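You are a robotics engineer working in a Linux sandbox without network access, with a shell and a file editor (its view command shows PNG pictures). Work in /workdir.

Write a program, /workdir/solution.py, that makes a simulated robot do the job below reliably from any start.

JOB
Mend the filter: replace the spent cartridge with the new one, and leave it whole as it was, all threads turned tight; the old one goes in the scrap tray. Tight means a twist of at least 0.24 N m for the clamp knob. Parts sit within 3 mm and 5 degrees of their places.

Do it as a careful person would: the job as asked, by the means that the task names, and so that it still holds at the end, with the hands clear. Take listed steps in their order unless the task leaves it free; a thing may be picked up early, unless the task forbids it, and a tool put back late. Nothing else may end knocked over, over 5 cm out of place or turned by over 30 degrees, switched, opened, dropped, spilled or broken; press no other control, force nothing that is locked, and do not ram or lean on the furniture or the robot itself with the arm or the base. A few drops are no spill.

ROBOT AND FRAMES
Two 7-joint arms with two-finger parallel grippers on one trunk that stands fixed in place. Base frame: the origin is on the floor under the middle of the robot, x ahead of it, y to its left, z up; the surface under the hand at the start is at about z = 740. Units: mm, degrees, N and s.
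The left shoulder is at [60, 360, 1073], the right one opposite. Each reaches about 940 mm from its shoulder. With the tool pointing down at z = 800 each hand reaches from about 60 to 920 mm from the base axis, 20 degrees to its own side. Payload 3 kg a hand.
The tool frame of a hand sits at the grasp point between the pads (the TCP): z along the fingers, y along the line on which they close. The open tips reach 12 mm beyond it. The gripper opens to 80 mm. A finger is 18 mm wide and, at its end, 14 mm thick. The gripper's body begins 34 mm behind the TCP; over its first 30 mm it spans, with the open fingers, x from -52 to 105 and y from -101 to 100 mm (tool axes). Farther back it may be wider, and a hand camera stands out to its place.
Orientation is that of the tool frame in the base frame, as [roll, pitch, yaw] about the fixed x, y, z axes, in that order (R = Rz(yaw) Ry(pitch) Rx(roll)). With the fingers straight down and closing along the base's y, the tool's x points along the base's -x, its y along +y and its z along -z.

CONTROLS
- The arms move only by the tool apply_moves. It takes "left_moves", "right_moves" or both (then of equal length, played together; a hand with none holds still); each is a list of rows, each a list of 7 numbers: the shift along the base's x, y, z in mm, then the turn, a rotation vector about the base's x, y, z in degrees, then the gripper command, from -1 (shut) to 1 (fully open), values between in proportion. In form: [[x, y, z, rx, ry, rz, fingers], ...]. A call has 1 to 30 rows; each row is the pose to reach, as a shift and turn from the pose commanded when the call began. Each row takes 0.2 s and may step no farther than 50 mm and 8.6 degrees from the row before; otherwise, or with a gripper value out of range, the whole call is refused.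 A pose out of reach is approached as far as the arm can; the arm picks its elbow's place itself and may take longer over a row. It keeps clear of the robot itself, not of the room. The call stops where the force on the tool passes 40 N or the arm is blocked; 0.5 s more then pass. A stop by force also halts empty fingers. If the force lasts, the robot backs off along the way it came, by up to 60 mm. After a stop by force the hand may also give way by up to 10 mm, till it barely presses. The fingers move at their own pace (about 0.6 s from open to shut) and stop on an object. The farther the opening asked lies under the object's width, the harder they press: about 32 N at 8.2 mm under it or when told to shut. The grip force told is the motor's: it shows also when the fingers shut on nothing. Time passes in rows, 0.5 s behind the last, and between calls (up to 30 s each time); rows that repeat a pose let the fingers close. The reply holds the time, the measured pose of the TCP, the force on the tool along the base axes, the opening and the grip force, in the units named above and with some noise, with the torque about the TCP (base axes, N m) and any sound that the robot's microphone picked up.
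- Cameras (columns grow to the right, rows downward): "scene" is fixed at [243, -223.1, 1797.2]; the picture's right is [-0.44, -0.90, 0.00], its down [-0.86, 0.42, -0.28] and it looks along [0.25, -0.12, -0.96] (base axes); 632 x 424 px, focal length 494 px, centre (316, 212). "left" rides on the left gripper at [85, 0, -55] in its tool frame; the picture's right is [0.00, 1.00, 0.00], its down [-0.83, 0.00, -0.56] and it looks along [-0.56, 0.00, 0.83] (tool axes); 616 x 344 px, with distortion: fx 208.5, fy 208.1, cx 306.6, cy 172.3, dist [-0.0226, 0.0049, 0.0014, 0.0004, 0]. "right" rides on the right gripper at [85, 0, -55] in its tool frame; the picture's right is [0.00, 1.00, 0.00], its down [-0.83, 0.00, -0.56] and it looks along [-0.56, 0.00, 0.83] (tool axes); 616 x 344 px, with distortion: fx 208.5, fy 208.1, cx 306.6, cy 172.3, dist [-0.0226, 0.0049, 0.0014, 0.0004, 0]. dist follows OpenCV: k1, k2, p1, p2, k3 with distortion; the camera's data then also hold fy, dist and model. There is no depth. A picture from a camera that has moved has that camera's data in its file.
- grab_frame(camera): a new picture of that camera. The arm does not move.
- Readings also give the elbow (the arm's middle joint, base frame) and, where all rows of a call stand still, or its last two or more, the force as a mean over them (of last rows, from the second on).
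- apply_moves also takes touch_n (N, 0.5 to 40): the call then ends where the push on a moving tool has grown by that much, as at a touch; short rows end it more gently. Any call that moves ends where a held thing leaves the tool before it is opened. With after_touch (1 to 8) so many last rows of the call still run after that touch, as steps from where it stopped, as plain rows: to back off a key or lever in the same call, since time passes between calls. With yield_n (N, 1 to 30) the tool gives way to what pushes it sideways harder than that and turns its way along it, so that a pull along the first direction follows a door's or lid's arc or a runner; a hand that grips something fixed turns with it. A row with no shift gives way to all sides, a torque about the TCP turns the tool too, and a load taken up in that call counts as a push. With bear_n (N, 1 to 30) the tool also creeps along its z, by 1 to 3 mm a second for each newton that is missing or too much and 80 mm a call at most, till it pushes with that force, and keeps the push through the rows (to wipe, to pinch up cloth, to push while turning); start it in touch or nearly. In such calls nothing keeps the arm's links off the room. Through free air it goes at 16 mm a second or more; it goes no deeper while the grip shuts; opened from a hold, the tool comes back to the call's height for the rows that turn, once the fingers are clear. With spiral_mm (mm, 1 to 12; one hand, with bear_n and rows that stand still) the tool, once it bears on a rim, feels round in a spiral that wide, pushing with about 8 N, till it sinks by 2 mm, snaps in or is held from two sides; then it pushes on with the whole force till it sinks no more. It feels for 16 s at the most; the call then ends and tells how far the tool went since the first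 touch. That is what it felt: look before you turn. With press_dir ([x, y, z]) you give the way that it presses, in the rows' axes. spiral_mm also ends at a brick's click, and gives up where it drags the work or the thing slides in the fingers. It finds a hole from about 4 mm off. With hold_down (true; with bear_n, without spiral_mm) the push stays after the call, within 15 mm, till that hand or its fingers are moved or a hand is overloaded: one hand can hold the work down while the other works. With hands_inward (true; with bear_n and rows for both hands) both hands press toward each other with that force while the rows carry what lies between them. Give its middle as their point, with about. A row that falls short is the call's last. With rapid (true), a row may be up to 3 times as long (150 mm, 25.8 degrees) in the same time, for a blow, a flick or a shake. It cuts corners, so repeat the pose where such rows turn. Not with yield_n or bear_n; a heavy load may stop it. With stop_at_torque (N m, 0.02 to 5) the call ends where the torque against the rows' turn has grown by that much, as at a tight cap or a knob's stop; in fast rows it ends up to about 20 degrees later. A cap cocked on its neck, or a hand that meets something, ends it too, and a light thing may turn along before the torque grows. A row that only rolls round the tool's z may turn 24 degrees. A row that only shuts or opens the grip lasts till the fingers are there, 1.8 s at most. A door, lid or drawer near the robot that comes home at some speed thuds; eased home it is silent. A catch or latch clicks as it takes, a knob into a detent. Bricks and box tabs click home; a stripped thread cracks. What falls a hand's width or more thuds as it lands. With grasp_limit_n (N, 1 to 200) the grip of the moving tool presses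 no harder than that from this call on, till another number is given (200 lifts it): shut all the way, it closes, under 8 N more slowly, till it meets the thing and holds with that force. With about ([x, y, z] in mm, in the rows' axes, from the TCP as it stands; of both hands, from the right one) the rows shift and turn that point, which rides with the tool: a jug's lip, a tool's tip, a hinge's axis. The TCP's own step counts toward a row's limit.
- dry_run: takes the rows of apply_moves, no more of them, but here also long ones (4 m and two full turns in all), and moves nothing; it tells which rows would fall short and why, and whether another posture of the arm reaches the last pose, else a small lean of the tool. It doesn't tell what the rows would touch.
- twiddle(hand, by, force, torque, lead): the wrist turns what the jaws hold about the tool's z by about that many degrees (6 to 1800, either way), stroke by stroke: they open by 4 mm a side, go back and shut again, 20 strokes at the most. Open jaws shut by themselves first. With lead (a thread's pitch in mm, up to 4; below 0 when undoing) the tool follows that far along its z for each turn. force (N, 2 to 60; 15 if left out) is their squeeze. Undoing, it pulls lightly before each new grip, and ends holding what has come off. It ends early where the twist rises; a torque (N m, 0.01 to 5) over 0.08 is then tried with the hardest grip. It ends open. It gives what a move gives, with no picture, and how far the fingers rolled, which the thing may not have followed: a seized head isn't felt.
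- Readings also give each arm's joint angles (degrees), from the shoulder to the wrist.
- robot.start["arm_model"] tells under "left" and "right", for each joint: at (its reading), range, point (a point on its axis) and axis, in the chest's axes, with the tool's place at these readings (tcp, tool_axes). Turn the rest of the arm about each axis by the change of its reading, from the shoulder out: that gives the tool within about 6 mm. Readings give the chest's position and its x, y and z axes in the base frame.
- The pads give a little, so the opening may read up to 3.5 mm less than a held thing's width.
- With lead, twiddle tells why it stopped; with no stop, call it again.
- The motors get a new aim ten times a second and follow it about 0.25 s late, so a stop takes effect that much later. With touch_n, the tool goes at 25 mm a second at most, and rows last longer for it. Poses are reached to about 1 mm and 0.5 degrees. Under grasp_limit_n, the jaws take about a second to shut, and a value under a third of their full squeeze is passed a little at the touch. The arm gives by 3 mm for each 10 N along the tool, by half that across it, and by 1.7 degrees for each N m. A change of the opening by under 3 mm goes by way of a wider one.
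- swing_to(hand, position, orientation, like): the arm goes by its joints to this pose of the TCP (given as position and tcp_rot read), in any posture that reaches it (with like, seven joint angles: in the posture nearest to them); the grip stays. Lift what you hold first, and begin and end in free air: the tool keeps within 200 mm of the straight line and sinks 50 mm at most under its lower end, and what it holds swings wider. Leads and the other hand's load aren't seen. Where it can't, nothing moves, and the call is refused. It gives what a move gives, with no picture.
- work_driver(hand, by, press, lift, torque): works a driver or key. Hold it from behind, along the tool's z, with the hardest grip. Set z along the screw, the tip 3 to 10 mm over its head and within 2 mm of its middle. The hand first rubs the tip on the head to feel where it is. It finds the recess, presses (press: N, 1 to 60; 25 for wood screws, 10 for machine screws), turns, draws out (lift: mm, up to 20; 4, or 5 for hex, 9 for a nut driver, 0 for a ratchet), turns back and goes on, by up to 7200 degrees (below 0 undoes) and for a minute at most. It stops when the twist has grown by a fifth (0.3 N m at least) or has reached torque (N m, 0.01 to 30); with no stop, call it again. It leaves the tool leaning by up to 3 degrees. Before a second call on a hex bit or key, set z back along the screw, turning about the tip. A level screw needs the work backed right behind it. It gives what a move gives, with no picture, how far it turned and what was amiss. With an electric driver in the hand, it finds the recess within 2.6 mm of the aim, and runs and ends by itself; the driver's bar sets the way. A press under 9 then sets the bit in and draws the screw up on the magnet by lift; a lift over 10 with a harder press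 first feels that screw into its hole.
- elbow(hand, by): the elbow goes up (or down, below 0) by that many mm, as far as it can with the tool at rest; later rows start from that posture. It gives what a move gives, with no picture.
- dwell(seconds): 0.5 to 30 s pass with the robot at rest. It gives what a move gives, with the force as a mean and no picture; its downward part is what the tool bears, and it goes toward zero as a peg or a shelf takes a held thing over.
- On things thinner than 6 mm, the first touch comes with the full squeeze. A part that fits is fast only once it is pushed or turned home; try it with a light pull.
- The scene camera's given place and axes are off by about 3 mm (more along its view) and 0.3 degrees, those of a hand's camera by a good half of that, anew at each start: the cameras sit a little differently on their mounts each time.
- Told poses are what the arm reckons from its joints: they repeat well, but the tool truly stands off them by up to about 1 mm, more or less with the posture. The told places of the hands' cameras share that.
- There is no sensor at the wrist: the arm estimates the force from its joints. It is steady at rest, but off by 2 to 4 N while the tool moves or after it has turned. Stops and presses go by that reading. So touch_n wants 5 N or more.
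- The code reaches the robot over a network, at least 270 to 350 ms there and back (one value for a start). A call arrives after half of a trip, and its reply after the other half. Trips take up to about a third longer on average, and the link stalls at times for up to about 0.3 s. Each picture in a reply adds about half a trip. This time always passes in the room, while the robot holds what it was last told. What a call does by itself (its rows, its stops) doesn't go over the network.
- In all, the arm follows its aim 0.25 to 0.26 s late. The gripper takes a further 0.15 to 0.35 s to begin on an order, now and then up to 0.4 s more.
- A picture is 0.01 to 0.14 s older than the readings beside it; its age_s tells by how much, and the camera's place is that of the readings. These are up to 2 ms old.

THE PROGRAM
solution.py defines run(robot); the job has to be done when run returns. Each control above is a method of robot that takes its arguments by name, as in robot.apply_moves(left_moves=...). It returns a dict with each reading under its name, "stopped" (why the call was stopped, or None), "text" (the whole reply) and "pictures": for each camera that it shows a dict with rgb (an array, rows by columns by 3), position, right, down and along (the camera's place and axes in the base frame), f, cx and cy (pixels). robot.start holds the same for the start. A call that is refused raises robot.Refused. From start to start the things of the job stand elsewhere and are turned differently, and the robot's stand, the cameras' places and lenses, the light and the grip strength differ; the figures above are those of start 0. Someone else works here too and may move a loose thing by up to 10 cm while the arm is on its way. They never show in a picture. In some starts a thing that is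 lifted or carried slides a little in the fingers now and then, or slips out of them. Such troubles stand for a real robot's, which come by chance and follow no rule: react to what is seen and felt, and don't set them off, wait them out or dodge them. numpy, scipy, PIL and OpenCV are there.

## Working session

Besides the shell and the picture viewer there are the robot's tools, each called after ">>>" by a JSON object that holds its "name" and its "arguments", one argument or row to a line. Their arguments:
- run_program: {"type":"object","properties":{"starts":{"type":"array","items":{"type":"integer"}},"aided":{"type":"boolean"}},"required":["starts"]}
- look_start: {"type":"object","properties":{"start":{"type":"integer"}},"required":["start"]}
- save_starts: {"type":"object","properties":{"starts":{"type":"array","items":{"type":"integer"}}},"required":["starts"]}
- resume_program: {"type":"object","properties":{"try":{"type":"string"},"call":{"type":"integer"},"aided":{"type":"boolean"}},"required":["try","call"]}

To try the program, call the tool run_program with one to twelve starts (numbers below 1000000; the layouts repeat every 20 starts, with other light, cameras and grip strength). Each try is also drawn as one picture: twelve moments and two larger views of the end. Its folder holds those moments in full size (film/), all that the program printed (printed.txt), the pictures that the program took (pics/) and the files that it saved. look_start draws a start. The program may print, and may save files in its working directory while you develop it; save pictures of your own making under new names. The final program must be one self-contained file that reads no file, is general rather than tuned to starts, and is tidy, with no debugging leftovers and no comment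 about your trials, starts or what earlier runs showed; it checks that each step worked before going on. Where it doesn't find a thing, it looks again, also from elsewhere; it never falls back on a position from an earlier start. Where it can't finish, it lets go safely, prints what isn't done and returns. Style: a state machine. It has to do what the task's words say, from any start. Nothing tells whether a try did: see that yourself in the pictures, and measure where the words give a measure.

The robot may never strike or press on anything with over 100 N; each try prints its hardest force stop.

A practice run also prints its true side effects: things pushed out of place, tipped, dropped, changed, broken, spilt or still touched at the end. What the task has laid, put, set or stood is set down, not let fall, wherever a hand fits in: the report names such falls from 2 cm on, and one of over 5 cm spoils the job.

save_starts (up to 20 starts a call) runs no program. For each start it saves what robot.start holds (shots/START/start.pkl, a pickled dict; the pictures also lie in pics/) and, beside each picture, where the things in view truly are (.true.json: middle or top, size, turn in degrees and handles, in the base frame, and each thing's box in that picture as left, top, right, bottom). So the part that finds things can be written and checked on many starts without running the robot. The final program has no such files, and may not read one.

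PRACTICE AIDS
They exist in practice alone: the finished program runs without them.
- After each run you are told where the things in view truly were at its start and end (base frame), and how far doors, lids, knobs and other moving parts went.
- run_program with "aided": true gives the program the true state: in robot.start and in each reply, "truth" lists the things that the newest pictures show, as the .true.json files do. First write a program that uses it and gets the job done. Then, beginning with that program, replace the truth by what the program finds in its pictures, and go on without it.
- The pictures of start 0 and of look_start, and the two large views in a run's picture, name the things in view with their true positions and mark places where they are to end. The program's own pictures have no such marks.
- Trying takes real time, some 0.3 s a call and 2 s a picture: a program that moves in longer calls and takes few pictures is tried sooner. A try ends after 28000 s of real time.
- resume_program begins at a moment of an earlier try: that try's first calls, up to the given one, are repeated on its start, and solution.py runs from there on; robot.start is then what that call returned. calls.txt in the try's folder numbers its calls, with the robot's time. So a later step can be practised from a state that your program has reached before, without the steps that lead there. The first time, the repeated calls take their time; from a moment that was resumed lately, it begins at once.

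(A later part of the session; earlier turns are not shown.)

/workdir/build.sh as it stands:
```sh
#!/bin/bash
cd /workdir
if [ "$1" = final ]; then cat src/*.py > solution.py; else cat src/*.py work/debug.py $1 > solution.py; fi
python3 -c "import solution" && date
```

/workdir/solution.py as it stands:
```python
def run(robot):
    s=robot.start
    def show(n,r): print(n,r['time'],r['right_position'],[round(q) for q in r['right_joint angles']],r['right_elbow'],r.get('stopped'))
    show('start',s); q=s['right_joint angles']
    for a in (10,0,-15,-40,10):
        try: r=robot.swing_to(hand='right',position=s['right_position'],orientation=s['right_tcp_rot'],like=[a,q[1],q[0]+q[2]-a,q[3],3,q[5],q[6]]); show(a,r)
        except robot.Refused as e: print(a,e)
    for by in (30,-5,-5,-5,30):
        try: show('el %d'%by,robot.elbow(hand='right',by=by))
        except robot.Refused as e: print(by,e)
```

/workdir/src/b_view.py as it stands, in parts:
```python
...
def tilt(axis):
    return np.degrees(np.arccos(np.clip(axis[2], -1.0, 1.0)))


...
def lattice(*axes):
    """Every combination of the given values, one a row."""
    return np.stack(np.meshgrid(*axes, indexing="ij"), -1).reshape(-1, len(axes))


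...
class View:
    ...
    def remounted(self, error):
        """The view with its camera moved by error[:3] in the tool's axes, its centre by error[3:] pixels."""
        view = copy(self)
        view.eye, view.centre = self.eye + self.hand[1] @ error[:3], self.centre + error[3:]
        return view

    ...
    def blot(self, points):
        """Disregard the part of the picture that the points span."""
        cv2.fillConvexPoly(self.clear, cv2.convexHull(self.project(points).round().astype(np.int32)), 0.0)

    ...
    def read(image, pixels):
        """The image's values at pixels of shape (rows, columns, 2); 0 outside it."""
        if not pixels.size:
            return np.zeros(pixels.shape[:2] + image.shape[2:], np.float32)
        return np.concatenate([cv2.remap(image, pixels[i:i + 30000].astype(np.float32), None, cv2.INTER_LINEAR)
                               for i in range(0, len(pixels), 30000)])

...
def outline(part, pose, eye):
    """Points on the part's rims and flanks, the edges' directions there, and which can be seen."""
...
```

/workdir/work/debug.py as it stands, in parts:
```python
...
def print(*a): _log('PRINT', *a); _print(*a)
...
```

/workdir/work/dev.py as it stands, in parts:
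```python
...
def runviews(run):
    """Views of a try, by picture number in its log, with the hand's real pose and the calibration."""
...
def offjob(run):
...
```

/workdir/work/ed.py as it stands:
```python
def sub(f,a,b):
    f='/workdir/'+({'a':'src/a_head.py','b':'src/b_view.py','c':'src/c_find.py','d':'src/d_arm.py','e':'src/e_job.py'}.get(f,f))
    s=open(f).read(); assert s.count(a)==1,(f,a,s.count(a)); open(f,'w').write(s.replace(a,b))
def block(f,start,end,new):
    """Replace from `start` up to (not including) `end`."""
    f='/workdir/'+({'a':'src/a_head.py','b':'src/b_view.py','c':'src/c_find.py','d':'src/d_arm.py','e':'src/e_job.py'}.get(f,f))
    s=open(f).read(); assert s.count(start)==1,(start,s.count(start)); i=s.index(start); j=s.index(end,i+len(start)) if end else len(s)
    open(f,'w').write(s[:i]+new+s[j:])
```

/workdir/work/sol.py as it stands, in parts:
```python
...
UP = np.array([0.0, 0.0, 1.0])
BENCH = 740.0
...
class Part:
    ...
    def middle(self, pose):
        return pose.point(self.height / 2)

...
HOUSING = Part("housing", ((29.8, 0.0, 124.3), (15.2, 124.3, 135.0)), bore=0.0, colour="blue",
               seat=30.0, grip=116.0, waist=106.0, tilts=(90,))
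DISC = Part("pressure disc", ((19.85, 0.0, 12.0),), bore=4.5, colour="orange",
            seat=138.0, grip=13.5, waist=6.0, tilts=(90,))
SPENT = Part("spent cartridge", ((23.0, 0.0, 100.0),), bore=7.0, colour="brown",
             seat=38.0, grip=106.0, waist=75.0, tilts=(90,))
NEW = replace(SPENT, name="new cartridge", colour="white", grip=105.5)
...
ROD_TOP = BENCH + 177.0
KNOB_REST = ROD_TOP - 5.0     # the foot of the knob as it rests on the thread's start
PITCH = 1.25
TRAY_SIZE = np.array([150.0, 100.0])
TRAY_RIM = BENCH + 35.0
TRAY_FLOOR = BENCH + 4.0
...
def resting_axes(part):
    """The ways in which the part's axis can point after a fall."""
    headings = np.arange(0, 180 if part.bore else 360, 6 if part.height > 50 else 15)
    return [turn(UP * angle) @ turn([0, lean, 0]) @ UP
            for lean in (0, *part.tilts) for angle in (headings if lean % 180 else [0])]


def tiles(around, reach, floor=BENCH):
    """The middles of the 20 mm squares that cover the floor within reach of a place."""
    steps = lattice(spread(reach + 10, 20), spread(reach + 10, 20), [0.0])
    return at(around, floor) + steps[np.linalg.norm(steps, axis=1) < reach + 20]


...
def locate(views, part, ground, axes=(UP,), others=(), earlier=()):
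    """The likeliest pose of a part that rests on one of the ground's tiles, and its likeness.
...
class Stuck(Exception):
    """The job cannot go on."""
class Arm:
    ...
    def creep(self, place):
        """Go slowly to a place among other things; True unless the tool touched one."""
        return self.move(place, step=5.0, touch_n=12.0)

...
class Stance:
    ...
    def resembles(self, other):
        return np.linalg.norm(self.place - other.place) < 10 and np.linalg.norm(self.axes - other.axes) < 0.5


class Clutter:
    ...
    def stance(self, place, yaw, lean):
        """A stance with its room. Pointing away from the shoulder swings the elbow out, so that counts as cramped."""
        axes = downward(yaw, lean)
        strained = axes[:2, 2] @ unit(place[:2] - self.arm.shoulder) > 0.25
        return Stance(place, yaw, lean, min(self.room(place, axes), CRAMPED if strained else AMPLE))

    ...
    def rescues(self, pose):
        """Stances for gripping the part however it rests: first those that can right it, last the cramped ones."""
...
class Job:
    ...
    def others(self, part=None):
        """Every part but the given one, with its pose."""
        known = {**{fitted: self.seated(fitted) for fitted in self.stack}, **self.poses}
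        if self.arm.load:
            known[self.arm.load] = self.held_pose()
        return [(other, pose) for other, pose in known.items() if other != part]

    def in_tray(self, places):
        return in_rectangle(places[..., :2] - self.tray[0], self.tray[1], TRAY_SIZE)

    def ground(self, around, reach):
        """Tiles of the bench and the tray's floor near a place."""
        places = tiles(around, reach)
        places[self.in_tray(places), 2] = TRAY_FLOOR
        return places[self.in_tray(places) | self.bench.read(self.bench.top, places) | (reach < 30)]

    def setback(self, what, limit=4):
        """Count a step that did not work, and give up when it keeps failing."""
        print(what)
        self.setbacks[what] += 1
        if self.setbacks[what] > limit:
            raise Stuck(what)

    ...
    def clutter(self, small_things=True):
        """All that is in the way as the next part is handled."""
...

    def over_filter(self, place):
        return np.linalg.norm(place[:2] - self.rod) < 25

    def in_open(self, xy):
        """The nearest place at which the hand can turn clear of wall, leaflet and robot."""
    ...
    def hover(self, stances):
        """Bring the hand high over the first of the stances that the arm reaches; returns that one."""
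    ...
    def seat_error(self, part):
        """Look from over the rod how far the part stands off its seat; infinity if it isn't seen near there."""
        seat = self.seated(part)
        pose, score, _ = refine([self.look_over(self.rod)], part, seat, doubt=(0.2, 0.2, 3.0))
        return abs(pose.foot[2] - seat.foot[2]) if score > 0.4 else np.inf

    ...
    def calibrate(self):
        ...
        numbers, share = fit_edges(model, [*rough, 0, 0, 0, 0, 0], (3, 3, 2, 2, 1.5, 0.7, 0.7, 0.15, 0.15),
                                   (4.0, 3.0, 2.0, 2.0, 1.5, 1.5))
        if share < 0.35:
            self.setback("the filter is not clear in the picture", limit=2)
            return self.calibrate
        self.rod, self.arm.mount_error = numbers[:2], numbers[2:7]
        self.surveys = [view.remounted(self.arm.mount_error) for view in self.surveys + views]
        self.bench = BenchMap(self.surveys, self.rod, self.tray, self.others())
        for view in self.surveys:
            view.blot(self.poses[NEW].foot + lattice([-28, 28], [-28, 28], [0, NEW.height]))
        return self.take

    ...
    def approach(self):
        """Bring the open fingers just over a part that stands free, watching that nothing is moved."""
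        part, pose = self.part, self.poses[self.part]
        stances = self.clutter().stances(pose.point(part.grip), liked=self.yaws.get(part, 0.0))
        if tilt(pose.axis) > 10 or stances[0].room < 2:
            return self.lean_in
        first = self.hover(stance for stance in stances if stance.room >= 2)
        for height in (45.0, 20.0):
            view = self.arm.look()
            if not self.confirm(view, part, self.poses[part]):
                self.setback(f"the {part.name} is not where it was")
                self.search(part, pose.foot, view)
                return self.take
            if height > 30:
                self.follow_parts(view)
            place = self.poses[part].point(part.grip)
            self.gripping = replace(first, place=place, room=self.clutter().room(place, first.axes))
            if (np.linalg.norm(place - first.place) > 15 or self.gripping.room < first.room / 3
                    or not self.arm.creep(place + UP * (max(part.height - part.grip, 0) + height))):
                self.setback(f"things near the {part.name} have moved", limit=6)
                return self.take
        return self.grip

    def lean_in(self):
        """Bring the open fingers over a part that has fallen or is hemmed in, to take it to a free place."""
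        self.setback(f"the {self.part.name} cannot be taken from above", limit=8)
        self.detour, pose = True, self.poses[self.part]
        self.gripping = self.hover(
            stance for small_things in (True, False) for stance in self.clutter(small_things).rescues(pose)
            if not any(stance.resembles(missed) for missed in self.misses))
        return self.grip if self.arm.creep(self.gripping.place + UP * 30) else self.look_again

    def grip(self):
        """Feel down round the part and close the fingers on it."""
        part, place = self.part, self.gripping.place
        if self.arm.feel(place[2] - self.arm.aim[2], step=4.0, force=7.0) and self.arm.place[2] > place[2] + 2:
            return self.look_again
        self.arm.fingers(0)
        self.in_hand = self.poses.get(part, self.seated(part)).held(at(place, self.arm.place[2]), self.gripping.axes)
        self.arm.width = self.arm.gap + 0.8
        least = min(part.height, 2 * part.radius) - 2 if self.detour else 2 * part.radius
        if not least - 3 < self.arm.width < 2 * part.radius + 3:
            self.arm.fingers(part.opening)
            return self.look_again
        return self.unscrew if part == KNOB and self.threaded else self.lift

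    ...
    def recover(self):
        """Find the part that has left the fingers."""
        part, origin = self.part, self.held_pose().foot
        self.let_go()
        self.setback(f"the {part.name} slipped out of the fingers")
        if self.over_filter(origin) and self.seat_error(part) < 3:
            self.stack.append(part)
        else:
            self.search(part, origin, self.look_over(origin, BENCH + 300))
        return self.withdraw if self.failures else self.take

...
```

```bash
cd /workdir && cat work/debug.py work/x_slip.py work/x_drop.py work/ed.py work/rs.sh work/sum.sh work/seg.sh; cat work/dev.py; ls runs | tail -30
```

```text
# ======== development logging only ========
import functools as _ft, traceback as _tb
np.set_printoptions(precision=2, suppress=True, linewidth=200)
_LOG = []; _T = []; _LAST = {}
_NAMES = {'clamp knob': 'clamp knob', 'housing': 'filter housing', 'pressure disc': 'pressure disc', 'spent cartridge': 'spent cartridge', 'new cartridge': 'new cartridge', 'closed filter': 'filter housing'}
_S = {'truth': [], 't': 0, 'n': 0, 'pic': 0}
def _log(*a): _LOG.append('%3d %5.1f ' % (_S['n'], _S['t']) + ' '.join(str(x) for x in a))
def _true(part):
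    for t in _S['truth']:
        if t['name'] == _NAMES[part.name]: return 'TRUE %s foot %s tilt %s' % (t['centre'], t['foot_top_z'][0], t['tilt'])
    return ''
_print = print
def print(*a): _log('PRINT', *a); _print(*a)
class _Robot:
    def __init__(s, r): s.r = r; s.start = r.start; s.Refused = r.Refused; _S['truth'] = r.start.get('truth', [])
    def __getattr__(s, name):
        def f(**kw):
            rep = getattr(s.r, name)(**kw)
            _S['n'] += 1; _S['t'] = rep.get('time', _S['t']); _S['truth'] = rep.get('truth', _S['truth'])
            if name == 'twiddle': _log('KEYS', [k for k in rep if not k.startswith(('left','right','chest'))])
            if name == 'dry_run': _log('  DRY', rep['text'][:200].replace('\n', ' | '))
            elif name == 'grab_frame': _S['pic'] += 1; _log('  pic #%d' % _S['pic'], rep.get('right_position', '')); _T.append(_S['truth'])
            elif 'right_position' in rep:
                k = 'left' if 'left_moves' in kw or kw.get('hand') == 'left' else 'right'
                extra = [x[:170] for x in rep['text'].split('\n') if not x.startswith(('left', 'right', 'chest', 'time'))]
                rows = kw.get(k + '_moves')
                job = _S.get('job'); held = job and job.arm.load
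                _log('  mv', name if not rows else '%d' % len(rows), k[0], rep[k + '_position'], rep[k + '_tcp_rot'], 'F', rep[k + '_force'], 'gap', rep[k + '_finger_gap'], rep[k + '_gripper_force'], 'q', [round(q) for q in rep[k + '_joint angles']], 'el', round(rep[k + '_elbow'][1]), ' | '.join(extra).replace("(right hand): the force on the tool changed by as much as was asked; the commanded pose now", "TOUCH"), _true(held) if held else '')
            job = _S.get('job')
            for t in _S['truth']:
                if 'centre' not in t or t['name'] not in [*_NAMES.values(), 'scrap tray', 'water filter leaflet']: continue
                c = np.array(t.get('centre') or t.get('top') or [0, 0, 0], float)
                if t['name'] in _LAST and np.linalg.norm(c - _LAST[t['name']]) > 4 and not (job and job.arm.load and _NAMES[job.arm.load.name] == t['name']): _log('MOVED', t['name'], _LAST[t['name']], '->', c, t.get('tilt'))
                _LAST[t['name']] = c
            return rep
        return f
def _wrap(name, fmt):
    f = globals()[name]
    def g(*a, **k):
        import time; t=time.process_time(); r = f(*a, **k); t=time.process_time()-t; _log(' ', name, fmt(r, *a, **k), 'cpu %.0f' % t if t > 2 else ''); return r
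    globals()[name] = g
_wrap('locate', lambda r, v, part, g, *a, **k: '%s v%d t%d -> %s %.2f %s' % (part.name, len(v), len(g), r[0] and '%s tilt %.0f hd %.0f' % (part.middle(r[0]), tilt(r[0].axis), heading(r[0].axis)), r[1], _true(part)))
def _fh(r, v, part, *a):
    p, R, _ = v.hand
    if r is None: return 'NONE ' + _true(part)
    r = (r, float(r is a[0]))
    return '%s foot %s swing %.1f roll %.1f same %d centre %s %s' % (part.name, r[0].foot, np.degrees(np.arctan2(r[0].axis[0], -r[0].axis[2])), np.degrees(np.arcsin(r[0].axis[1])), r[1], p + R @ r[0].point(part.height / 2), _true(part))
_wrap('locate_held', _fh)
_wrap('locate_tray', lambda r, *a, **k: '%s %s' % (r, [(t['top'], t['yaw']) for t in _S['truth'] if t['name'] == 'scrap tray' and 'top' in t]))
def _wrapm(name, show=False):
    f = getattr(Job, name)
    @_ft.wraps(f)
    def g(self, *a, **k):
        _S['job'] = self
        if not show: _log('STATE', name, self.plan and (self.part.name, self.goal))
        r = f(self, *a, **k)
        if show: _log(' ', name, r)
        if name == 'calibrate': _log('  CAL', self.rod, self.arm.mount_error, _true(CLOSED))
        return r
    setattr(Job, name, g)
for _n in 'find_filter survey calibrate take approach approach_stack lean_in grip look_again unscrew lift carry_to_bench carry_to_tray set_down check_standing fit check_seat start_thread run_down tighten check_tray recover withdraw'.split():
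    if hasattr(Job, _n): _wrapm(_n)
for _n in 'free_spot seat_error hover twist examine'.split():
    if hasattr(Job, _n): _wrapm(_n, True)
_gu = Job.give_up
def _give_up(self, reason):
    if not isinstance(reason, Stuck): _log('PRINT TRACE', _tb.format_exc())
    return _gu(self, reason)
Job.give_up = _give_up
_run = run
def run(robot):
    try:
        _run(_Robot(robot))
    except Exception:
        print(_tb.format_exc())
    finally:
        import json; json.dump(_T, open('truths.json', 'w'))
        open('log.txt', 'w').write('\n'.join(_LOG) + '\n')

def _run(robot):
    rng = np.random.default_rng(int(abs(sum(robot.start['pictures']['right']['rgb'][::7, ::7].astype(int).ravel()))))
    todo = [(p, g) for p, g in PLAN if rng.random() < (0.3 if (p, g) == PLAN[1] else 0.6)]
    class R:
        start = robot.start; Refused = robot.Refused
        def __getattr__(s, n): return getattr(robot, n)
        def apply_moves(s, **kw):
            a = job.arm
            rows = np.array(kw.get('right_moves', [[0] * 7]))
            if a.load and not job.detour and job.plan[0] in todo and np.linalg.norm(rows[-1, :2]) > 60 and len(kw) == 1:
                todo.remove(job.plan[0])
                k = int(rng.integers(len(rows)))
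                rows[k:, 6] = (a.width + 8) / 40 - 1
                rows = rows[:k + 3]
                _log('INJECT', a.load.name, k, len(kw['right_moves']))
                robot.apply_moves(right_moves=[list(map(float, r)) for r in rows])
                robot.apply_moves(right_moves=[[0, 0, 0, 0, 0, 0, float(rows[-1, 6])]] * 3)
                return robot.apply_moves(right_moves=[[0, 0, 0, 0, 0, 0, -1]])
            return robot.apply_moves(**kw)
    job = Job(R()); job.run()

def _run(robot):
    rng = np.random.default_rng(int(abs(sum(robot.start['pictures']['right']['rgb'][::7, ::7].astype(int).ravel()))))
    todo = [(p, g) for p, g in PLAN if rng.random() < _SHARE[g]]
    class R:
        start = robot.start; Refused = robot.Refused
        def __getattr__(s, n): return getattr(robot, n)
        def apply_moves(s, **kw):
            a = job.arm
            rows = np.array(kw.get('right_moves', [[0] * 7]))
            if a.load and not job.detour and job.plan[0] in todo:
                foot = job.held_pose().foot[2] - BENCH
                off = np.linalg.norm(a.place[:2] - job.rod) > 40
                if off and (job.goal == 'rod' and rows[-1, 2] > 50 or job.goal != 'rod' and rows[-1, 2] < -50):
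                    todo.remove(job.plan[0])
                    h = rng.uniform(60, 120) - foot
                    if job.goal == 'tray':
                        sp = job.free_spot(); way = np.r_[sp[:2] - a.place[:2], 0, 0, 0, 0]
                        robot.apply_moves(right_moves=[[*(way * k / 12), -1] for k in range(1, 13)])
                    cl = job.clutter(); here = np.array(robot.dwell(seconds=0.5)['right_position'])
                    for k in range(200):
                        ang = rng.uniform(0, 6.28); spin = rng.uniform(22, 50) * np.array([np.cos(ang), np.sin(ang), 0])
                        if cl.room(here + UP * h, turn(spin) @ a.axes) > 15 and (h + foot > 90 or abs(spin @ a.axes[:, 0]) < 25): break
                        h += 2
                    _log('INJECT', a.load.name, round(h + foot), spin)
                    robot.apply_moves(right_moves=[[0, 0, h * k / 6, 0, 0, 0, -1] for k in range(1, 7)] + [[0, 0, h, *(spin * k / 6), -1] for k in range(1, 7)])
                    robot.apply_moves(right_moves=[[0, 0, 0, 0, 0, 0, 1]] * 6 + [[0, 0, 12 * k, *(-spin * k / 6), 1] for k in range(1, 7)])
                    return robot.apply_moves(right_moves=[[0, 0, 0, 0, 0, 0, -1]])
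            return robot.apply_moves(**kw)
    job = Job(R()); job.run()
_SHARE = {'rod': 0.8, 'bench': 0.4, 'tray': 0.5}
def sub(f,a,b):
    f='/workdir/'+({'a':'src/a_head.py','b':'src/b_view.py','c':'src/c_find.py','d':'src/d_arm.py','e':'src/e_job.py'}.get(f,f))
    s=open(f).read(); assert s.count(a)==1,(f,a,s.count(a)); open(f,'w').write(s.replace(a,b))
def block(f,start,end,new):
    """Replace from `start` up to (not including) `end`."""
    f='/workdir/'+({'a':'src/a_head.py','b':'src/b_view.py','c':'src/c_find.py','d':'src/d_arm.py','e':'src/e_job.py'}.get(f,f))
    s=open(f).read(); assert s.count(start)==1,(start,s.count(start)); i=s.index(start); j=s.index(end,i+len(start)) if end else len(s)
    open(f,'w').write(s[:i]+new+s[j:])
#!/bin/bash
# rescue summary
for d in /workdir/runs/$1*; do echo "== $(basename $d)"; sed -n '/INJECT/,$p' $d/log.txt | grep -E "INJECT|PRINT|MOVED|DRY|hover.*lean=(np.float64.)?-?[1-9][0-9]|locate .* (v3|t[0-9][0-9]+) |stopped in.*(force limit|blocked|passed)" | sed -E 's/ q \[.*el -?[0-9]+//; s/ +/ /g; s/np.float64//g; s/array//; s/(\.[0-9])[0-9]+/\1/g; s/Stance//' | cut -c1-${W:-190} | head -${2:-25}; done
#!/bin/bash
# sum.sh RUNPREFIX [pattern] [max lines per run]
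P=${2:-"MOVED|PRINT|CAL|same 0|NONE|twiddle"}
for d in /workdir/runs/$1*; do echo "== $(basename $d)"; grep -E "$P" $d/log.txt | sed -E 's/ q \[.*el -?[0-9]+//; s/ +/ /g; s/locate_held/held/; s/the twist at the wrist rose to the//' | cut -c1-170 | head -${3:-25}; done
#!/bin/bash
# seg.sh RUN from to  (call numbers)
awk -v a=$2 -v b=$3 '$1>=a && $1<=b' /workdir/runs/$1/log.txt | sed -E 's/ el -?[0-9]+//; s/ +/ /g; s/, /,/g; s/\.0([],])/\1/g; s/locate_held/held/; s/the commanded pose.*TRUE/TRUE/; s/TOUCH[^T]*/TOUCH /' | { if [ -z "$4" ]; then sed -E 's/ q \[[^]]*\]//'; else cat; fi; } | cut -c1-${W:-200} | head -70
import json, glob, os, sys, pickle, copy, time, types
import numpy as np, cv2
from PIL import Image
src = ''.join(open(f).read() for f in sorted(glob.glob('/workdir/src/*.py')))
if open('/workdir/work/sol.py').read()!=src: open('/workdir/work/sol.py','w').write(src)
sys.path.insert(0,'/workdir/work')
from sol import *
import sol
np.set_printoptions(precision=2, suppress=True, linewidth=160)
def loadpic(path):
    d = json.load(open(path[:-4] + '.json')); d['rgb'] = np.array(Image.open(path).convert('RGB')); return d
CAM = np.array([[0,1,0],[-0.8269,0,-0.5623],[-0.5623,0,0.8269]])
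def handof(d, gap=80):
    A = np.array([d['right'], d['down'], d['along']])
    R = A.T @ CAM
    return (np.array(d['position']) - R @ [85.1,0,-55.3], R, gap)
def loadview(path, gap=80, err=np.zeros(5)):
    d = loadpic(path)
    return View(d, handof(d, gap)).remounted(np.array(err,float))
def overlay(view, items, scale=4, pad=25, box=None):
    T = [trace(view, p, q) for p, q in items]
    allp = np.concatenate([t[1][t[3]] if t[3].any() else t[1] for t in T])
    lo = np.maximum(allp.min(0) - pad, 0).astype(int); hi = np.minimum(allp.max(0) + pad, view.rgb.shape[1::-1]).astype(int)
    if box: lo, hi = np.array(box[:2]), np.array(box[2:])
    im = view.rgb[lo[1]:hi[1], lo[0]:hi[0]]
    im = (255 * (im / 255) ** 0.7).astype(np.uint8)
    im = cv2.resize(im, None, fx=scale, fy=scale, interpolation=cv2.INTER_CUBIC)
    for t in T:
        for p in t[1][t[3]]:
            cv2.circle(im, tuple(((p - lo + 0.5) * scale - 0.5).round().astype(int)), 1, (0, 255, 0), -1)
    return im
def sheet(ims, path='/workdir/work/m.png', cols=4, size=None):
    if size: ims=[cv2.resize(i,None,fx=size/max(i.shape[:2]),fy=size/max(i.shape[:2]),interpolation=cv2.INTER_AREA) for i in ims]
    w = max(i.shape[1] for i in ims); h = max(i.shape[0] for i in ims)
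    W = np.zeros((h * ((len(ims) + cols - 1) // cols), w * cols, 3), np.uint8)
    for k, i in enumerate(ims):
        W[(k // cols) * h:(k // cols) * h + i.shape[0], (k % cols) * w:(k % cols) * w + i.shape[1]] = i
    Image.fromarray(W).save(path)
def starttruth(s):
    T={}
    for c in ['scene','left','right']:
        for t in json.load(open(f'/workdir/shots/{s}/pics/000_{c}.true.json'))['things']:
            T.setdefault(t['name'],t)
    return T
import re, ast
def runviews(run):
    """Views of a try, by picture number in its log, with the hand's real pose and the calibration."""
    run = f'/workdir/runs/{run}' if os.path.isdir(f'/workdir/runs/{run}') else sorted(glob.glob(f'/workdir/runs/{run}*'))[0]
    files = sorted(f for f in glob.glob(run + '/pics/*_right.png') if not f.endswith('000_right.png'))
    out, hand, err = {}, None, np.zeros(5)
    for line in open(run + '/log.txt'):
        m = re.search(r' mv \S+ r (\[.*?\]) (\[.*?\]) F .*? gap (\S+)', line)
        if m: hand = (np.array(ast.literal_eval(m[1])), Rotation.from_euler('xyz', ast.literal_eval(m[2]), degrees=True).as_matrix(), float(m[3]))
        m = re.search(r'CAL \[.*?\] \[(.*?)\]', line)
        if m: err = np.array(m[1].split(), float)
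        m = re.search(r'pic #(\d+)', line)
        if m and int(m[1]) <= len(files): out[int(m[1])] = (files[int(m[1]) - 1], hand, err)
    class L(dict):
        def __call__(s, k):
            f, h, e = s[k]; d = loadpic(f); return View(d, handof(d, h[2])).remounted(e)
    return L(out)
PARTS={p.name:p for p in (KNOB,HOUSING,DISC,SPENT,NEW)}
TNAME=lambda p:'filter housing' if p.name in('housing','closed filter') else p.name
def heldset(prefixes):
    """(run, pic, part, reference view, view, true slide in the tool's axes, true tilt)"""
    for pre in prefixes:
      for d in sorted(glob.glob(f'/workdir/runs/{pre}*')):
        V=runviews(os.path.basename(d)+'/../'+os.path.basename(d)+'/.' if 0 else os.path.basename(d)); T=json.load(open(d+'/truths.json'))
        state=None
        for line in open(d+'/log.txt'):
            m=re.search(r"STATE (\w+) \('(.*?)'",line)
            if m: state,part=m[1],PARTS[m[2]]
            m=re.search(r'pic #(\d+)',line)
            if m:
                k=int(m[1])
                if state=='lift': ref=k
            if 'locate_held' in line:
                a,b=V(ref),V(k); c=[]
                for v,i in ((a,ref),(b,k)):
                    t=[t for t in T[i-1] if t['name']==TNAME(part)]
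                    if t: c.append(v.hand[1].T@(np.array(t[0]['centre'])-v.hand[0])); tilt=t[0]['tilt']
                if len(c)==2: yield os.path.basename(d),k,part,a,b,c[1]-c[0],tilt
def examined(prefixes):
    """(run, views, part, truth, pic numbers) for every three-view look in the logs."""
    for pre in prefixes:
      for d in sorted(glob.glob(f'/workdir/runs/{pre}*')):
        V=runviews(os.path.basename(d)+'/'); T=json.load(open(d+'/truths.json')); k=0
        for line in open(d+'/log.txt'):
            m=re.search(r'pic #(\d+)',line)
            if m: k=int(m[1])
            m=re.search(r'locate (.*?) v([2-9]) ',line)
            if m:
                part=PARTS[m[1]]; ks=list(range(k-int(m[2])+1,k+1))
                ts=[t for j in ks for t in T[j-1] if t['name']==TNAME(part)]
                if k in V: yield os.path.basename(d),[V(j) for j in ks],part,(ts[0] if ts else None),ks
class FakeArm:
    shoulder=np.array([60.,-360.]); load=None
    bearing=Arm.bearing
def offjob(run):
    V=runviews(run); d=f'/workdir/runs/{run}' if os.path.isdir(f'/workdir/runs/{run}') else sorted(glob.glob(f'/workdir/runs/{run}*'))[0]
    L=open(d+'/log.txt').read(); a=L.index('STATE survey'); b=L.index('STATE calibrate')
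    vs=[V(int(k)) for k in re.findall(r'pic #(\d+)',L[a:b])]
    j=Job.__new__(Job); j.arm=FakeArm(); j.plan=list(PLAN); j.stack=[SPENT,DISC,HOUSING,KNOB]; j.poses={}; j.threaded=True; j.detour=False; j.yaws={}
    j.rod=np.array(re.search(r'CAL \[(.*?)\]',L)[1].split(),float)
    j.tray=locate_tray(vs,j.rod,350,j.others())
    j.poses[NEW],j.score=locate(vs,NEW,tiles(j.rod,400),others=j.others())
    vs=vs+[V(len(vs)+i) for i in (1,2,3,4)]
    j.bench=BenchMap(vs,j.rod,j.tray,j.others()); j.vs=vs
    return j
def mapimg(j,marks=()):
    b=j.bench; im=np.zeros((*b.room.shape,3),np.uint8); im[b.room>0]=(200,170,110); im[(b.room==0)&b.top]=(110,90,60)
    im=cv2.resize(im,None,fx=2,fy=2,interpolation=cv2.INTER_NEAREST)
    px=lambda p:tuple(((p[:2]-b.cells[0,0])/2)[::-1].astype(int))
    for p in np.r_[j.clutter().known_posts,b.posts]:
        h=p[2]-BENCH; cv2.circle(im,px(p),1,(0,200,0) if h<=36 else (min(255,int(h*2)),0,max(0,255-int(h))),-1)
    for m in marks: cv2.circle(im,px(m),5,(255,255,255),2)
    return im[::-1,::-1].copy()
013_start4
014_start2
015_start0
015_start1
015_start17
015_start18
015_start19
015_start4
016_start20
016_start21
016_start22
016_start23
016_start24
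016_start25
017_start26
017_start27
017_start28
017_start29
017_start30
017_start31
018_start28
019_start32
019_start33
019_start34
019_start35
019_start36
019_start37
019_start38
019_start39
020_start37
```

```bash
cd /workdir && for r in 019_start32 019_start38 019_start39; do echo == $r; grep -nE "INJECT|PRINT|seat_error|pic #" runs/$r/log.txt | tail -16 | sed -E 's/ +/ /g' | cut -c1-140; done
```

```text
== 019_start32
223:159 389.0 pic #28 
225:161 392.4 pic #29 
229:163 401.2 pic #30 
232:165 408.9 pic #31 
234:167 411.3 pic #32 
236:169 414.6 pic #33 
240:171 425.0 pic #34 
243:173 436.9 pic #35 
245:175 439.4 pic #36 
247:177 442.9 pic #37 
251:179 454.9 pic #38 
254:181 470.5 pic #39 
256:183 473.2 pic #40 
258:185 476.7 pic #41 
261:185 476.7 PRINT cannot go on: the housing is not to be seen
262:185 476.7 PRINT not done: housing to the bench; pressure disc to the bench; spent cartridge to the tray; new cartridge to the rod; press
== 019_start38
524:315 660.6 pic #75 
526:317 663.9 pic #76 
530:319 672.5 pic #77 
533:321 679.1 pic #78 
535:323 681.4 pic #79 
537:325 684.6 pic #80 
541:327 696.9 pic #81 
544:329 704.8 pic #82 
546:331 707.1 pic #83 
548:333 710.4 pic #84 
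552:335 724.1 pic #85 
555:337 737.8 pic #86 
557:339 740.0 pic #87 
559:341 743.3 pic #88 
562:341 743.3 PRINT cannot go on: the housing is not to be seen
563:341 743.3 PRINT not done: housing to the rod; clamp knob to the rod
== 019_start39
540:333 787.6 pic #66 
541:333 787.6 seat_error 0.38028910814136907
548:337 793.1 pic #67 
555:340 801.8 pic #68 
562:344 808.6 pic #69 
566:346 815.3 INJECT pressure disc 4 5
573:350 822.4 PRINT the pressure disc slipped out of the fingers
575:352 823.4 pic #70 
576:352 823.4 seat_error inf
578:354 825.3 pic #71 
581:356 829.0 pic #72 
583:358 831.7 pic #73 
585:360 835.0 pic #74 
591:360 835.0 PRINT the pressure disc cannot be taken from above
592:360 835.0 PRINT cannot go on: the hand has no room to handle the pressure disc
593:360 835.0 PRINT not done: pressure disc to the rod; housing to the rod; clamp knob to the rod
```

```bash
cd /workdir && for r in 019_start32 019_start38; do echo == $r; tac runs/$r/log.txt | sed '/INJECT/q' | tac | grep -E "INJECT|PRINT|seat_error|pic #|locate " | head -14 | sed -E 's/ +/ /g' | cut -c1-170; done
```

```text
== 019_start32
132 295.3 INJECT housing 0 5
136 301.9 PRINT the housing slipped out of the fingers
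138 303.0 pic #18 
138 303.0 locate housing v1 t724 -> [567.38 -83.32 769.8 ] tilt 90 hd 60 0.39 TRUE [544.0, -135.0, 863.0] foot 793.0 tilt 6 cpu 17
140 322.1 pic #19 
142 324.7 pic #20 
144 328.1 pic #21 
144 328.1 locate housing v3 t9 -> [597.09 -82.27 769.8 ] tilt 90 hd -140 0.24 TRUE [544.0, -135.0, 863.0] foot 793.0 tilt 6 cpu 7
147 340.0 pic #22 
147 340.0 locate housing v1 t721 -> [ 596.21 -171.49 807.5 ] tilt 0 hd 0 0.65 TRUE [544.0, -135.0, 863.0] foot 793.0 tilt 6 cpu 16
149 359.9 pic #23 
151 362.5 pic #24 
153 365.8 pic #25 
153 365.8 locate housing v3 t9 -> None 0.00 TRUE [544.0, -135.0, 863.0] foot 793.0 tilt 6 cpu 5
== 019_start38
287 579.5 INJECT housing 4 5
291 586.4 PRINT the housing slipped out of the fingers
293 588.0 pic #64 
293 588.0 seat_error inf
295 589.9 pic #65 
295 589.9 locate housing v1 t753 -> [ 696.37 -269. 769.8 ] tilt 90 hd 158 0.42 TRUE [591.0, -283.0, 863.0] foot 792.0 tilt 5 cpu 11
297 603.2 pic #66 
299 605.5 pic #67 
301 608.9 pic #68 
301 608.9 locate housing v3 t9 -> None 0.00 TRUE [591.0, -283.0, 863.0] foot 792.0 tilt 5 cpu 9
303 622.2 pic #69 
303 622.2 locate housing v1 t746 -> [ 668.56 -328.54 769.8 ] tilt 90 hd -25 0.63 TRUE [591.0, -283.0, 863.0] foot 792.0 tilt 5 cpu 8
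305 633.7 pic #70 
307 636.0 pic #71 
```

```bash
cd /workdir/work && cat > e50.py <<'EOF'
from ed import *
sub('a','''PITCH = 1.25
''','''PERCH = ROD_TOP - 122.0       # the foot of a fallen housing whose hole has missed the rod
PITCH = 1.25
''')
sub('e','''        """Tiles of the bench and the tray's floor near a place."""
        places = tiles(around, reach)
        places[self.in_tray(places), 2] = TRAY_FLOOR
        return places[self.in_tray(places) | self.bench.read(self.bench.top, places) | (reach < 30)]
''','''        """Tiles near a place on which a part may rest."""
        places = tiles(around, reach)
        places[self.in_tray(places), 2] = TRAY_FLOOR
        places[self.over_filter(places), 2] = PERCH
        return places[(places[:, 2] > BENCH) | self.bench.read(self.bench.top, places) | (reach < 30)]
''')
sub('e','''    def over_filter(self, place):
        return np.linalg.norm(place[:2] - self.rod) < 25

''','')
sub('e','''    def ground(self, around, reach):''','''    def over_filter(self, places, reach=25.0):
        return np.linalg.norm(places[..., :2] - self.rod, axis=-1) < reach

    def ground(self, around, reach):''')
sub('e','''        for view in self.surveys:
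            view.blot(self.poses[NEW].foot + lattice([-28, 28], [-28, 28], [0, NEW.height]))
''','''        for view, (part, pose) in product(self.surveys, self.others()):
            view.blot(outline(part, pose, view.eye)[0])
''')
sub('e','''        if tilt(pose.axis) > 10 or stances[0].room < 2:
''','''        if tilt(pose.axis) > 10 or stances[0].room < 2 or self.over_filter(pose.foot):
''')
sub('e','''        if self.over_filter(origin) and self.seat_error(part) < 3:''','''        if self.over_filter(origin, 100) and self.seat_error(part) < 3:''')
sub('e','''        self.setback(f"the {self.part.name} cannot be taken from above", limit=8)
        self.detour, pose = True, self.poses[self.part]
        self.gripping = self.hover(
            stance for small_things in (True, False) for stance in self.clutter(small_things).rescues(pose)
            if not any(stance.resembles(missed) for missed in self.misses))
        return self.grip if self.arm.creep(self.gripping.place + UP * 30) else self.look_again
''','''        self.setback(f"the {self.part.name} cannot be taken from above", limit=8)
        self.detour, pose = True, self.poses[self.part]
        stances = [stance for small_things in (True, False) for stance in self.clutter(small_things).rescues(pose)
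                   if not any(stance.resembles(missed) for missed in self.misses)]
        if not stances:
            return self.make_room
        self.gripping = self.hover(stances)
        return self.grip if self.arm.creep(self.gripping.place + UP * 30) else self.look_again

    def make_room(self):
        """First move away a neighbour that keeps the hand from the part."""
        place = self.part.middle(self.poses[self.part])
        for other, pose in self.poses.items():
            if other not in (self.part, SPENT) and np.linalg.norm((pose.foot - place)[:2]) < 130:
                self.setback(f"the {other.name} is in the way", limit=2)
                self.bench.block(pose.foot)
                self.plan.insert(0, (other, "bench"))
                return self.take
        raise Stuck(f"the hand has no room to take the {self.part.name}")
''')
EOF
python3 e50.py && cat > p1.py <<'EOF'
from dev import *
for run,ks in (('019_start32',(18,22,26)),('019_start38',(65,69,73))):
    j=offjob(run); V=runviews(run)
    j.surveys=[v.remounted(V[30][2]) for v in j.vs]
    for view,(part,pose) in product(j.surveys,j.others()): view.blot(outline(part,pose,view.eye)[0])
    j.stack=[SPENT,DISC]; j.plan=[(HOUSING,'rod')]
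    print(run,j.rod)
    for k in ks:
        for oth in (j.others(HOUSING),[]):
            p,s=locate([V(k)],HOUSING,j.ground(j.rod,200),resting_axes(HOUSING),oth,j.surveys)
            print(k,len(oth),HOUSING.middle(p),round(tilt(p.axis)),round(s,2))
EOF
python3 p1.py
```

```text
019_start32 [ 539.55 -134.87]
18 3 [ 548.25 -135.12  862.5 ] 0 0.53
18 0 [ 548.23 -135.1   862.5 ] 0 0.47
22 3 [ 546.83 -136.5   862.5 ] 0 0.72
22 0 [ 546.84 -136.39  862.5 ] 0 0.7
26 3 [ 546.71 -135.66  862.5 ] 0 0.69
26 0 [ 546.66 -135.63  862.5 ] 0 0.67
019_start38 [ 589.85 -284.47]
65 3 [ 608.85 -277.71  824.8 ] 90 0.52
65 0 [ 592.72 -279.39  862.5 ] 0 0.52
69 3 [ 667.7  -327.99  769.8 ] 90 0.65
69 0 [ 593.03 -280.09  862.5 ] 0 0.61
73 3 [ 590.78 -280.22  862.5 ] 0 0.71
73 0 [ 590.78 -280.22  862.5 ] 0 0.71
```

```bash
cd /workdir && sed -i 's/lean_in grip look_again/lean_in make_room grip look_again/' work/debug.py && ./build.sh work/x_slip.py
```

```text
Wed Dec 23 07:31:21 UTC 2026
```

>>> {"name": "run_program", "arguments": {
  "starts": [32,36,37,38,39],
  "aided": true
}}

```text
start 32: the program ran to its end; ended at 324 s after 134 calls; force stops 0; side effects: none; picture: runs/021_start32/film.png
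truly, at the start (base frame, mm): new cartridge middle [507.0, 3.0, 790.0], turned -139.0 degrees; filter housing middle [540.0, -135.0, 837.0], turned -90.0 degrees; clamp knob middle [540.0, -135.0, 916.0], turned -90.0 degrees; scrap tray top [486.0, -328.0, 744.0], turned 57.0 degrees; tap bonnet middle [610.0, 164.0, 755.0], turned 90.0 degrees; brass collar middle [545.0, 164.0, 746.0], turned 90.0 degrees; scrap tray middle [486.0, -328.0, 757.0], turned -123.0 degrees; seal ring middle [480.0, 164.0, 744.0], turned 90.0 degrees; tap bonnet middle [610.0, 222.0, 755.0], turned 90.0 degrees; water filter leaflet middle [789.0, -282.0, 873.0], turned -89.0 degrees; ball washer middle [415.0, 164.0, 745.0], turned 90.0 degrees; brass collar middle [545.0, 222.0, 746.0], turned 90.0 degrees
truly, at the end (base frame, mm): new cartridge middle [507.0, 3.0, 790.0], turned -139.0 degrees; pressure disc middle [540.0, -135.0, 884.0], turned -90.0 degrees; filter housing middle [668.0, -410.0, 769.0], turned -179.0 degrees; clamp knob middle [660.0, 1.0, 751.0], turned 60.0 degrees; spent cartridge middle [540.0, -135.0, 828.0], turned -90.0 degrees; scrap tray top [486.0, -328.0, 744.0], turned 57.0 degrees; water filter leaflet middle [789.0, -282.0, 873.0], turned -89.0 degrees; scrap tray middle [486.0, -328.0, 757.0], turned -123.0 degrees
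the clamp knob slipped out of the fingers
the housing slipped out of the fingers
the housing cannot be taken from above
cannot go on: the hand has no room to take the housing
not done: housing to the bench; pressure disc to the bench; spent cartridge to the tray; new cartridge to the rod; pressure disc to the rod; housing to the rod; clamp knob to the rod

start 36: the program ran to its end; ended at 542 s after 223 calls; force stops 0; side effects: filter worn was dropped, not set down; picture: runs/021_start36/film.png
truly, at the start (base frame, mm): new cartridge middle [428.0, -46.0, 790.0], turned -91.0 degrees; filter housing middle [490.0, -185.0, 837.0], turned -90.0 degrees; clamp knob middle [490.0, -185.0, 916.0], turned -90.0 degrees; scrap tray top [371.0, -177.0, 744.0], turned -4.0 degrees; tap bonnet middle [560.0, 114.0, 755.0], turned 90.0 degrees; brass collar middle [495.0, 114.0, 746.0], turned 90.0 degrees; seal ring middle [430.0, 114.0, 744.0], turned 90.0 degrees; ball washer middle [365.0, 114.0, 745.0], turned 90.0 degrees; tap bonnet middle [560.0, 172.0, 755.0], turned 90.0 degrees; brass collar middle [495.0, 172.0, 746.0], turned 90.0 degrees; seal ring middle [430.0, 172.0, 744.0], turned 90.0 degrees; scrap tray middle [371.0, -177.0, 757.0], turned 176.0 degrees; ball washer middle [365.0, 172.0, 745.0], turned 90.0 degrees; drip grille middle [652.0, 147.0, 751.0], turned -90.0 degrees; tap bonnet middle [560.0, 230.0, 755.0], turned 90.0 degrees; brass collar middle [495.0, 230.0, 746.0], turned 90.0 degrees
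truly, at the end (base frame, mm): new cartridge middle [428.0, -46.0, 790.0], turned -91.0 degrees; pressure disc middle [514.0, -464.0, 746.0], turned -45.0 degrees; filter housing middle [546.0, -1.0, 807.0], turned -90.0 degrees; clamp knob middle [482.0, -353.0, 751.0], turned -169.0 degrees; spent cartridge middle [438.0, -155.0, 823.0], turned 166.0 degrees; scrap tray top [371.0, -177.0, 744.0], turned -4.0 degrees; ball washer middle [365.0, 114.0, 745.0], turned 90.0 degrees; seal ring middle [430.0, 114.0, 744.0], turned 90.0 degrees; ball washer middle [365.0, 172.0, 745.0], turned 90.0 degrees; seal ring middle [430.0, 172.0, 744.0], turned 90.0 degrees; brass collar middle [495.0, 114.0, 746.0], turned 90.0 degrees; brass collar middle [495.0, 172.0, 746.0], turned 90.0 degrees; ball washer middle [365.0, 230.0, 745.0], turned 90.0 degrees; seal ring middle [430.0, 230.0, 744.0], turned 90.0 degrees; tap bonnet middle [560.0, 114.0, 755.0], turned 90.0 degrees; tap bonnet middle [560.0, 172.0, 755.0], turned 90.0 degrees
the housing slipped out of the fingers
the pressure disc slipped out of the fingers
the spent cartridge slipped out of the fingers
cannot go on: the spent cartridge is not to be seen
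not done: spent cartridge to the tray; new cartridge to the rod; pressure disc to the rod; housing to the rod; clamp knob to the rod

start 37: the program ran to its end; ended at 570 s after 293 calls; force stops 0; side effects: none; picture: runs/021_start37/film.png
truly, at the start (base frame, mm): new cartridge middle [363.0, -29.0, 790.0], turned -54.0 degrees; filter housing middle [440.0, -135.0, 837.0], turned -90.0 degrees; clamp knob middle [440.0, -135.0, 916.0], turned -90.0 degrees; scrap tray top [355.0, -325.0, 744.0], turned 62.0 degrees; scrap tray middle [355.0, -325.0, 757.0], turned -118.0 degrees; water filter leaflet middle [739.0, -282.0, 873.0], turned -84.0 degrees
truly, at the end (base frame, mm): new cartridge middle [440.0, -134.0, 828.0], turned -54.0 degrees; pressure disc middle [562.0, -96.0, 746.0], turned 30.0 degrees; filter housing middle [544.0, -271.0, 807.0], turned -90.0 degrees; clamp knob middle [512.0, 1.0, 751.0], turned -165.0 degrees; spent cartridge middle [354.0, -329.0, 794.0], turned -90.0 degrees; scrap tray top [355.0, -325.0, 744.0], turned 62.0 degrees; water filter leaflet middle [739.0, -282.0, 873.0], turned -84.0 degrees; tap bonnet middle [510.0, 164.0, 755.0], turned 90.0 degrees; brass collar middle [445.0, 164.0, 746.0], turned 90.0 degrees; scrap tray middle [355.0, -325.0, 757.0], turned -118.0 degrees; seal ring middle [380.0, 164.0, 744.0], turned 90.0 degrees
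the pressure disc slipped out of the fingers
the fingers did not get hold of the pressure disc
the fingers did not get hold of the pressure disc
the fingers did not get hold of the pressure disc
the fingers did not get hold of the pressure disc
the fingers did not get hold of the pressure disc
cannot go on: the fingers did not get hold of the pressure disc
not done: pressure disc to the rod; housing to the rod; clamp knob to the rod

start 38: the program ran to its end; ended at 1246 s after 503 calls; force stops 0; side effects: none; picture: runs/021_start38/film.png
truly, at the start (base frame, mm): new cartridge middle [659.0, -150.0, 790.0], turned 50.0 degrees; filter housing middle [590.0, -285.0, 837.0], turned -90.0 degrees; clamp knob middle [590.0, -285.0, 916.0], turned -90.0 degrees; scrap tray top [530.0, -440.0, 744.0], turned 90.0 degrees; scrap tray middle [530.0, -440.0, 757.0], turned -90.0 degrees
truly, at the end (base frame, mm): new cartridge middle [589.0, -285.0, 828.0], turned 53.0 degrees; filter housing middle [590.0, -284.0, 837.0], turned -56.0 degrees; clamp knob middle [590.0, -285.0, 916.0], turned 172.0 degrees; spent cartridge middle [530.0, -439.0, 794.0], turned -30.0 degrees; scrap tray top [530.0, -440.0, 744.0], turned 90.0 degrees; scrap tray middle [530.0, -440.0, 757.0], turned -90.0 degrees; water filter leaflet middle [805.0, -435.0, 873.0], turned -88.0 degrees
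the pressure disc slipped out of the fingers
the spent cartridge slipped out of the fingers
the spent cartridge cannot be taken from above
the spent cartridge cannot be taken from above
the pressure disc slipped out of the fingers
the pressure disc cannot be taken from above
the housing slipped out of the fingers
the housing slipped out of the fingers
tightening the clamp knob
done

start 39: the program ran to its end; ended at 307 s after 135 calls; force stops 0; side effects: none; picture: runs/021_start39/film.png
truly, at the start (base frame, mm): new cartridge middle [520.0, -115.0, 790.0], turned -132.0 degrees; filter housing middle [540.0, -335.0, 837.0], turned -90.0 degrees; clamp knob middle [540.0, -335.0, 916.0], turned -90.0 degrees; scrap tray top [505.0, -543.0, 744.0], turned 80.0 degrees; tap bonnet middle [610.0, -36.0, 755.0], turned 90.0 degrees; tap bonnet middle [610.0, 22.0, 755.0], turned 90.0 degrees; brass collar middle [545.0, -36.0, 746.0], turned 90.0 degrees; tap bonnet middle [610.0, 80.0, 755.0], turned 90.0 degrees; brass collar middle [545.0, 22.0, 746.0], turned 90.0 degrees; brass collar middle [545.0, 80.0, 746.0], turned 90.0 degrees; seal ring middle [480.0, -36.0, 744.0], turned 90.0 degrees; seal ring middle [480.0, 22.0, 744.0], turned 90.0 degrees; drip grille middle [702.0, -3.0, 751.0], turned -90.0 degrees; seal ring middle [480.0, 80.0, 744.0], turned 90.0 degrees; ball washer middle [415.0, -36.0, 745.0], turned 90.0 degrees; ball washer middle [415.0, 22.0, 745.0], turned 90.0 degrees
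truly, at the end (base frame, mm): new cartridge middle [612.0, -198.0, 790.0], turned -134.0 degrees; filter housing middle [540.0, -335.0, 837.0], turned -90.0 degrees; clamp knob middle [714.0, 5.0, 763.0], turned 135.0 degrees; scrap tray top [505.0, -543.0, 744.0], turned 80.0 degrees; tap bonnet middle [610.0, -36.0, 755.0], turned 90.0 degrees; tap bonnet middle [610.0, 22.0, 755.0], turned 90.0 degrees; brass collar middle [545.0, -36.0, 746.0], turned 90.0 degrees; brass collar middle [545.0, 22.0, 746.0], turned 90.0 degrees; tap bonnet middle [610.0, 81.0, 755.0], turned 90.0 degrees; drip grille middle [702.0, -3.0, 751.0], turned -90.0 degrees; seal ring middle [480.0, -36.0, 744.0], turned 90.0 degrees; brass collar middle [545.0, 80.0, 746.0], turned 90.0 degrees; seal ring middle [480.0, 22.0, 744.0], turned 90.0 degrees; seal ring middle [480.0, 80.0, 744.0], turned 90.0 degrees; ball washer middle [415.0, -36.0, 745.0], turned 90.0 degrees; beer tap leaflet middle [889.0, 20.0, 873.0], turned -90.0 degrees
the clamp knob slipped out of the fingers
the clamp knob cannot be taken from above
the new cartridge is in the way
the clamp knob cannot be taken from above
the fingers did not get hold of the clamp knob
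the clamp knob cannot be taken from above
cannot go on: the hand has no room to take the clamp knob
not done: clamp knob to the bench; housing to the bench; pressure disc to the bench; spent cartridge to the tray; new cartridge to the rod; pressure disc to the rod; housing to the rod; clamp knob to the rod
```

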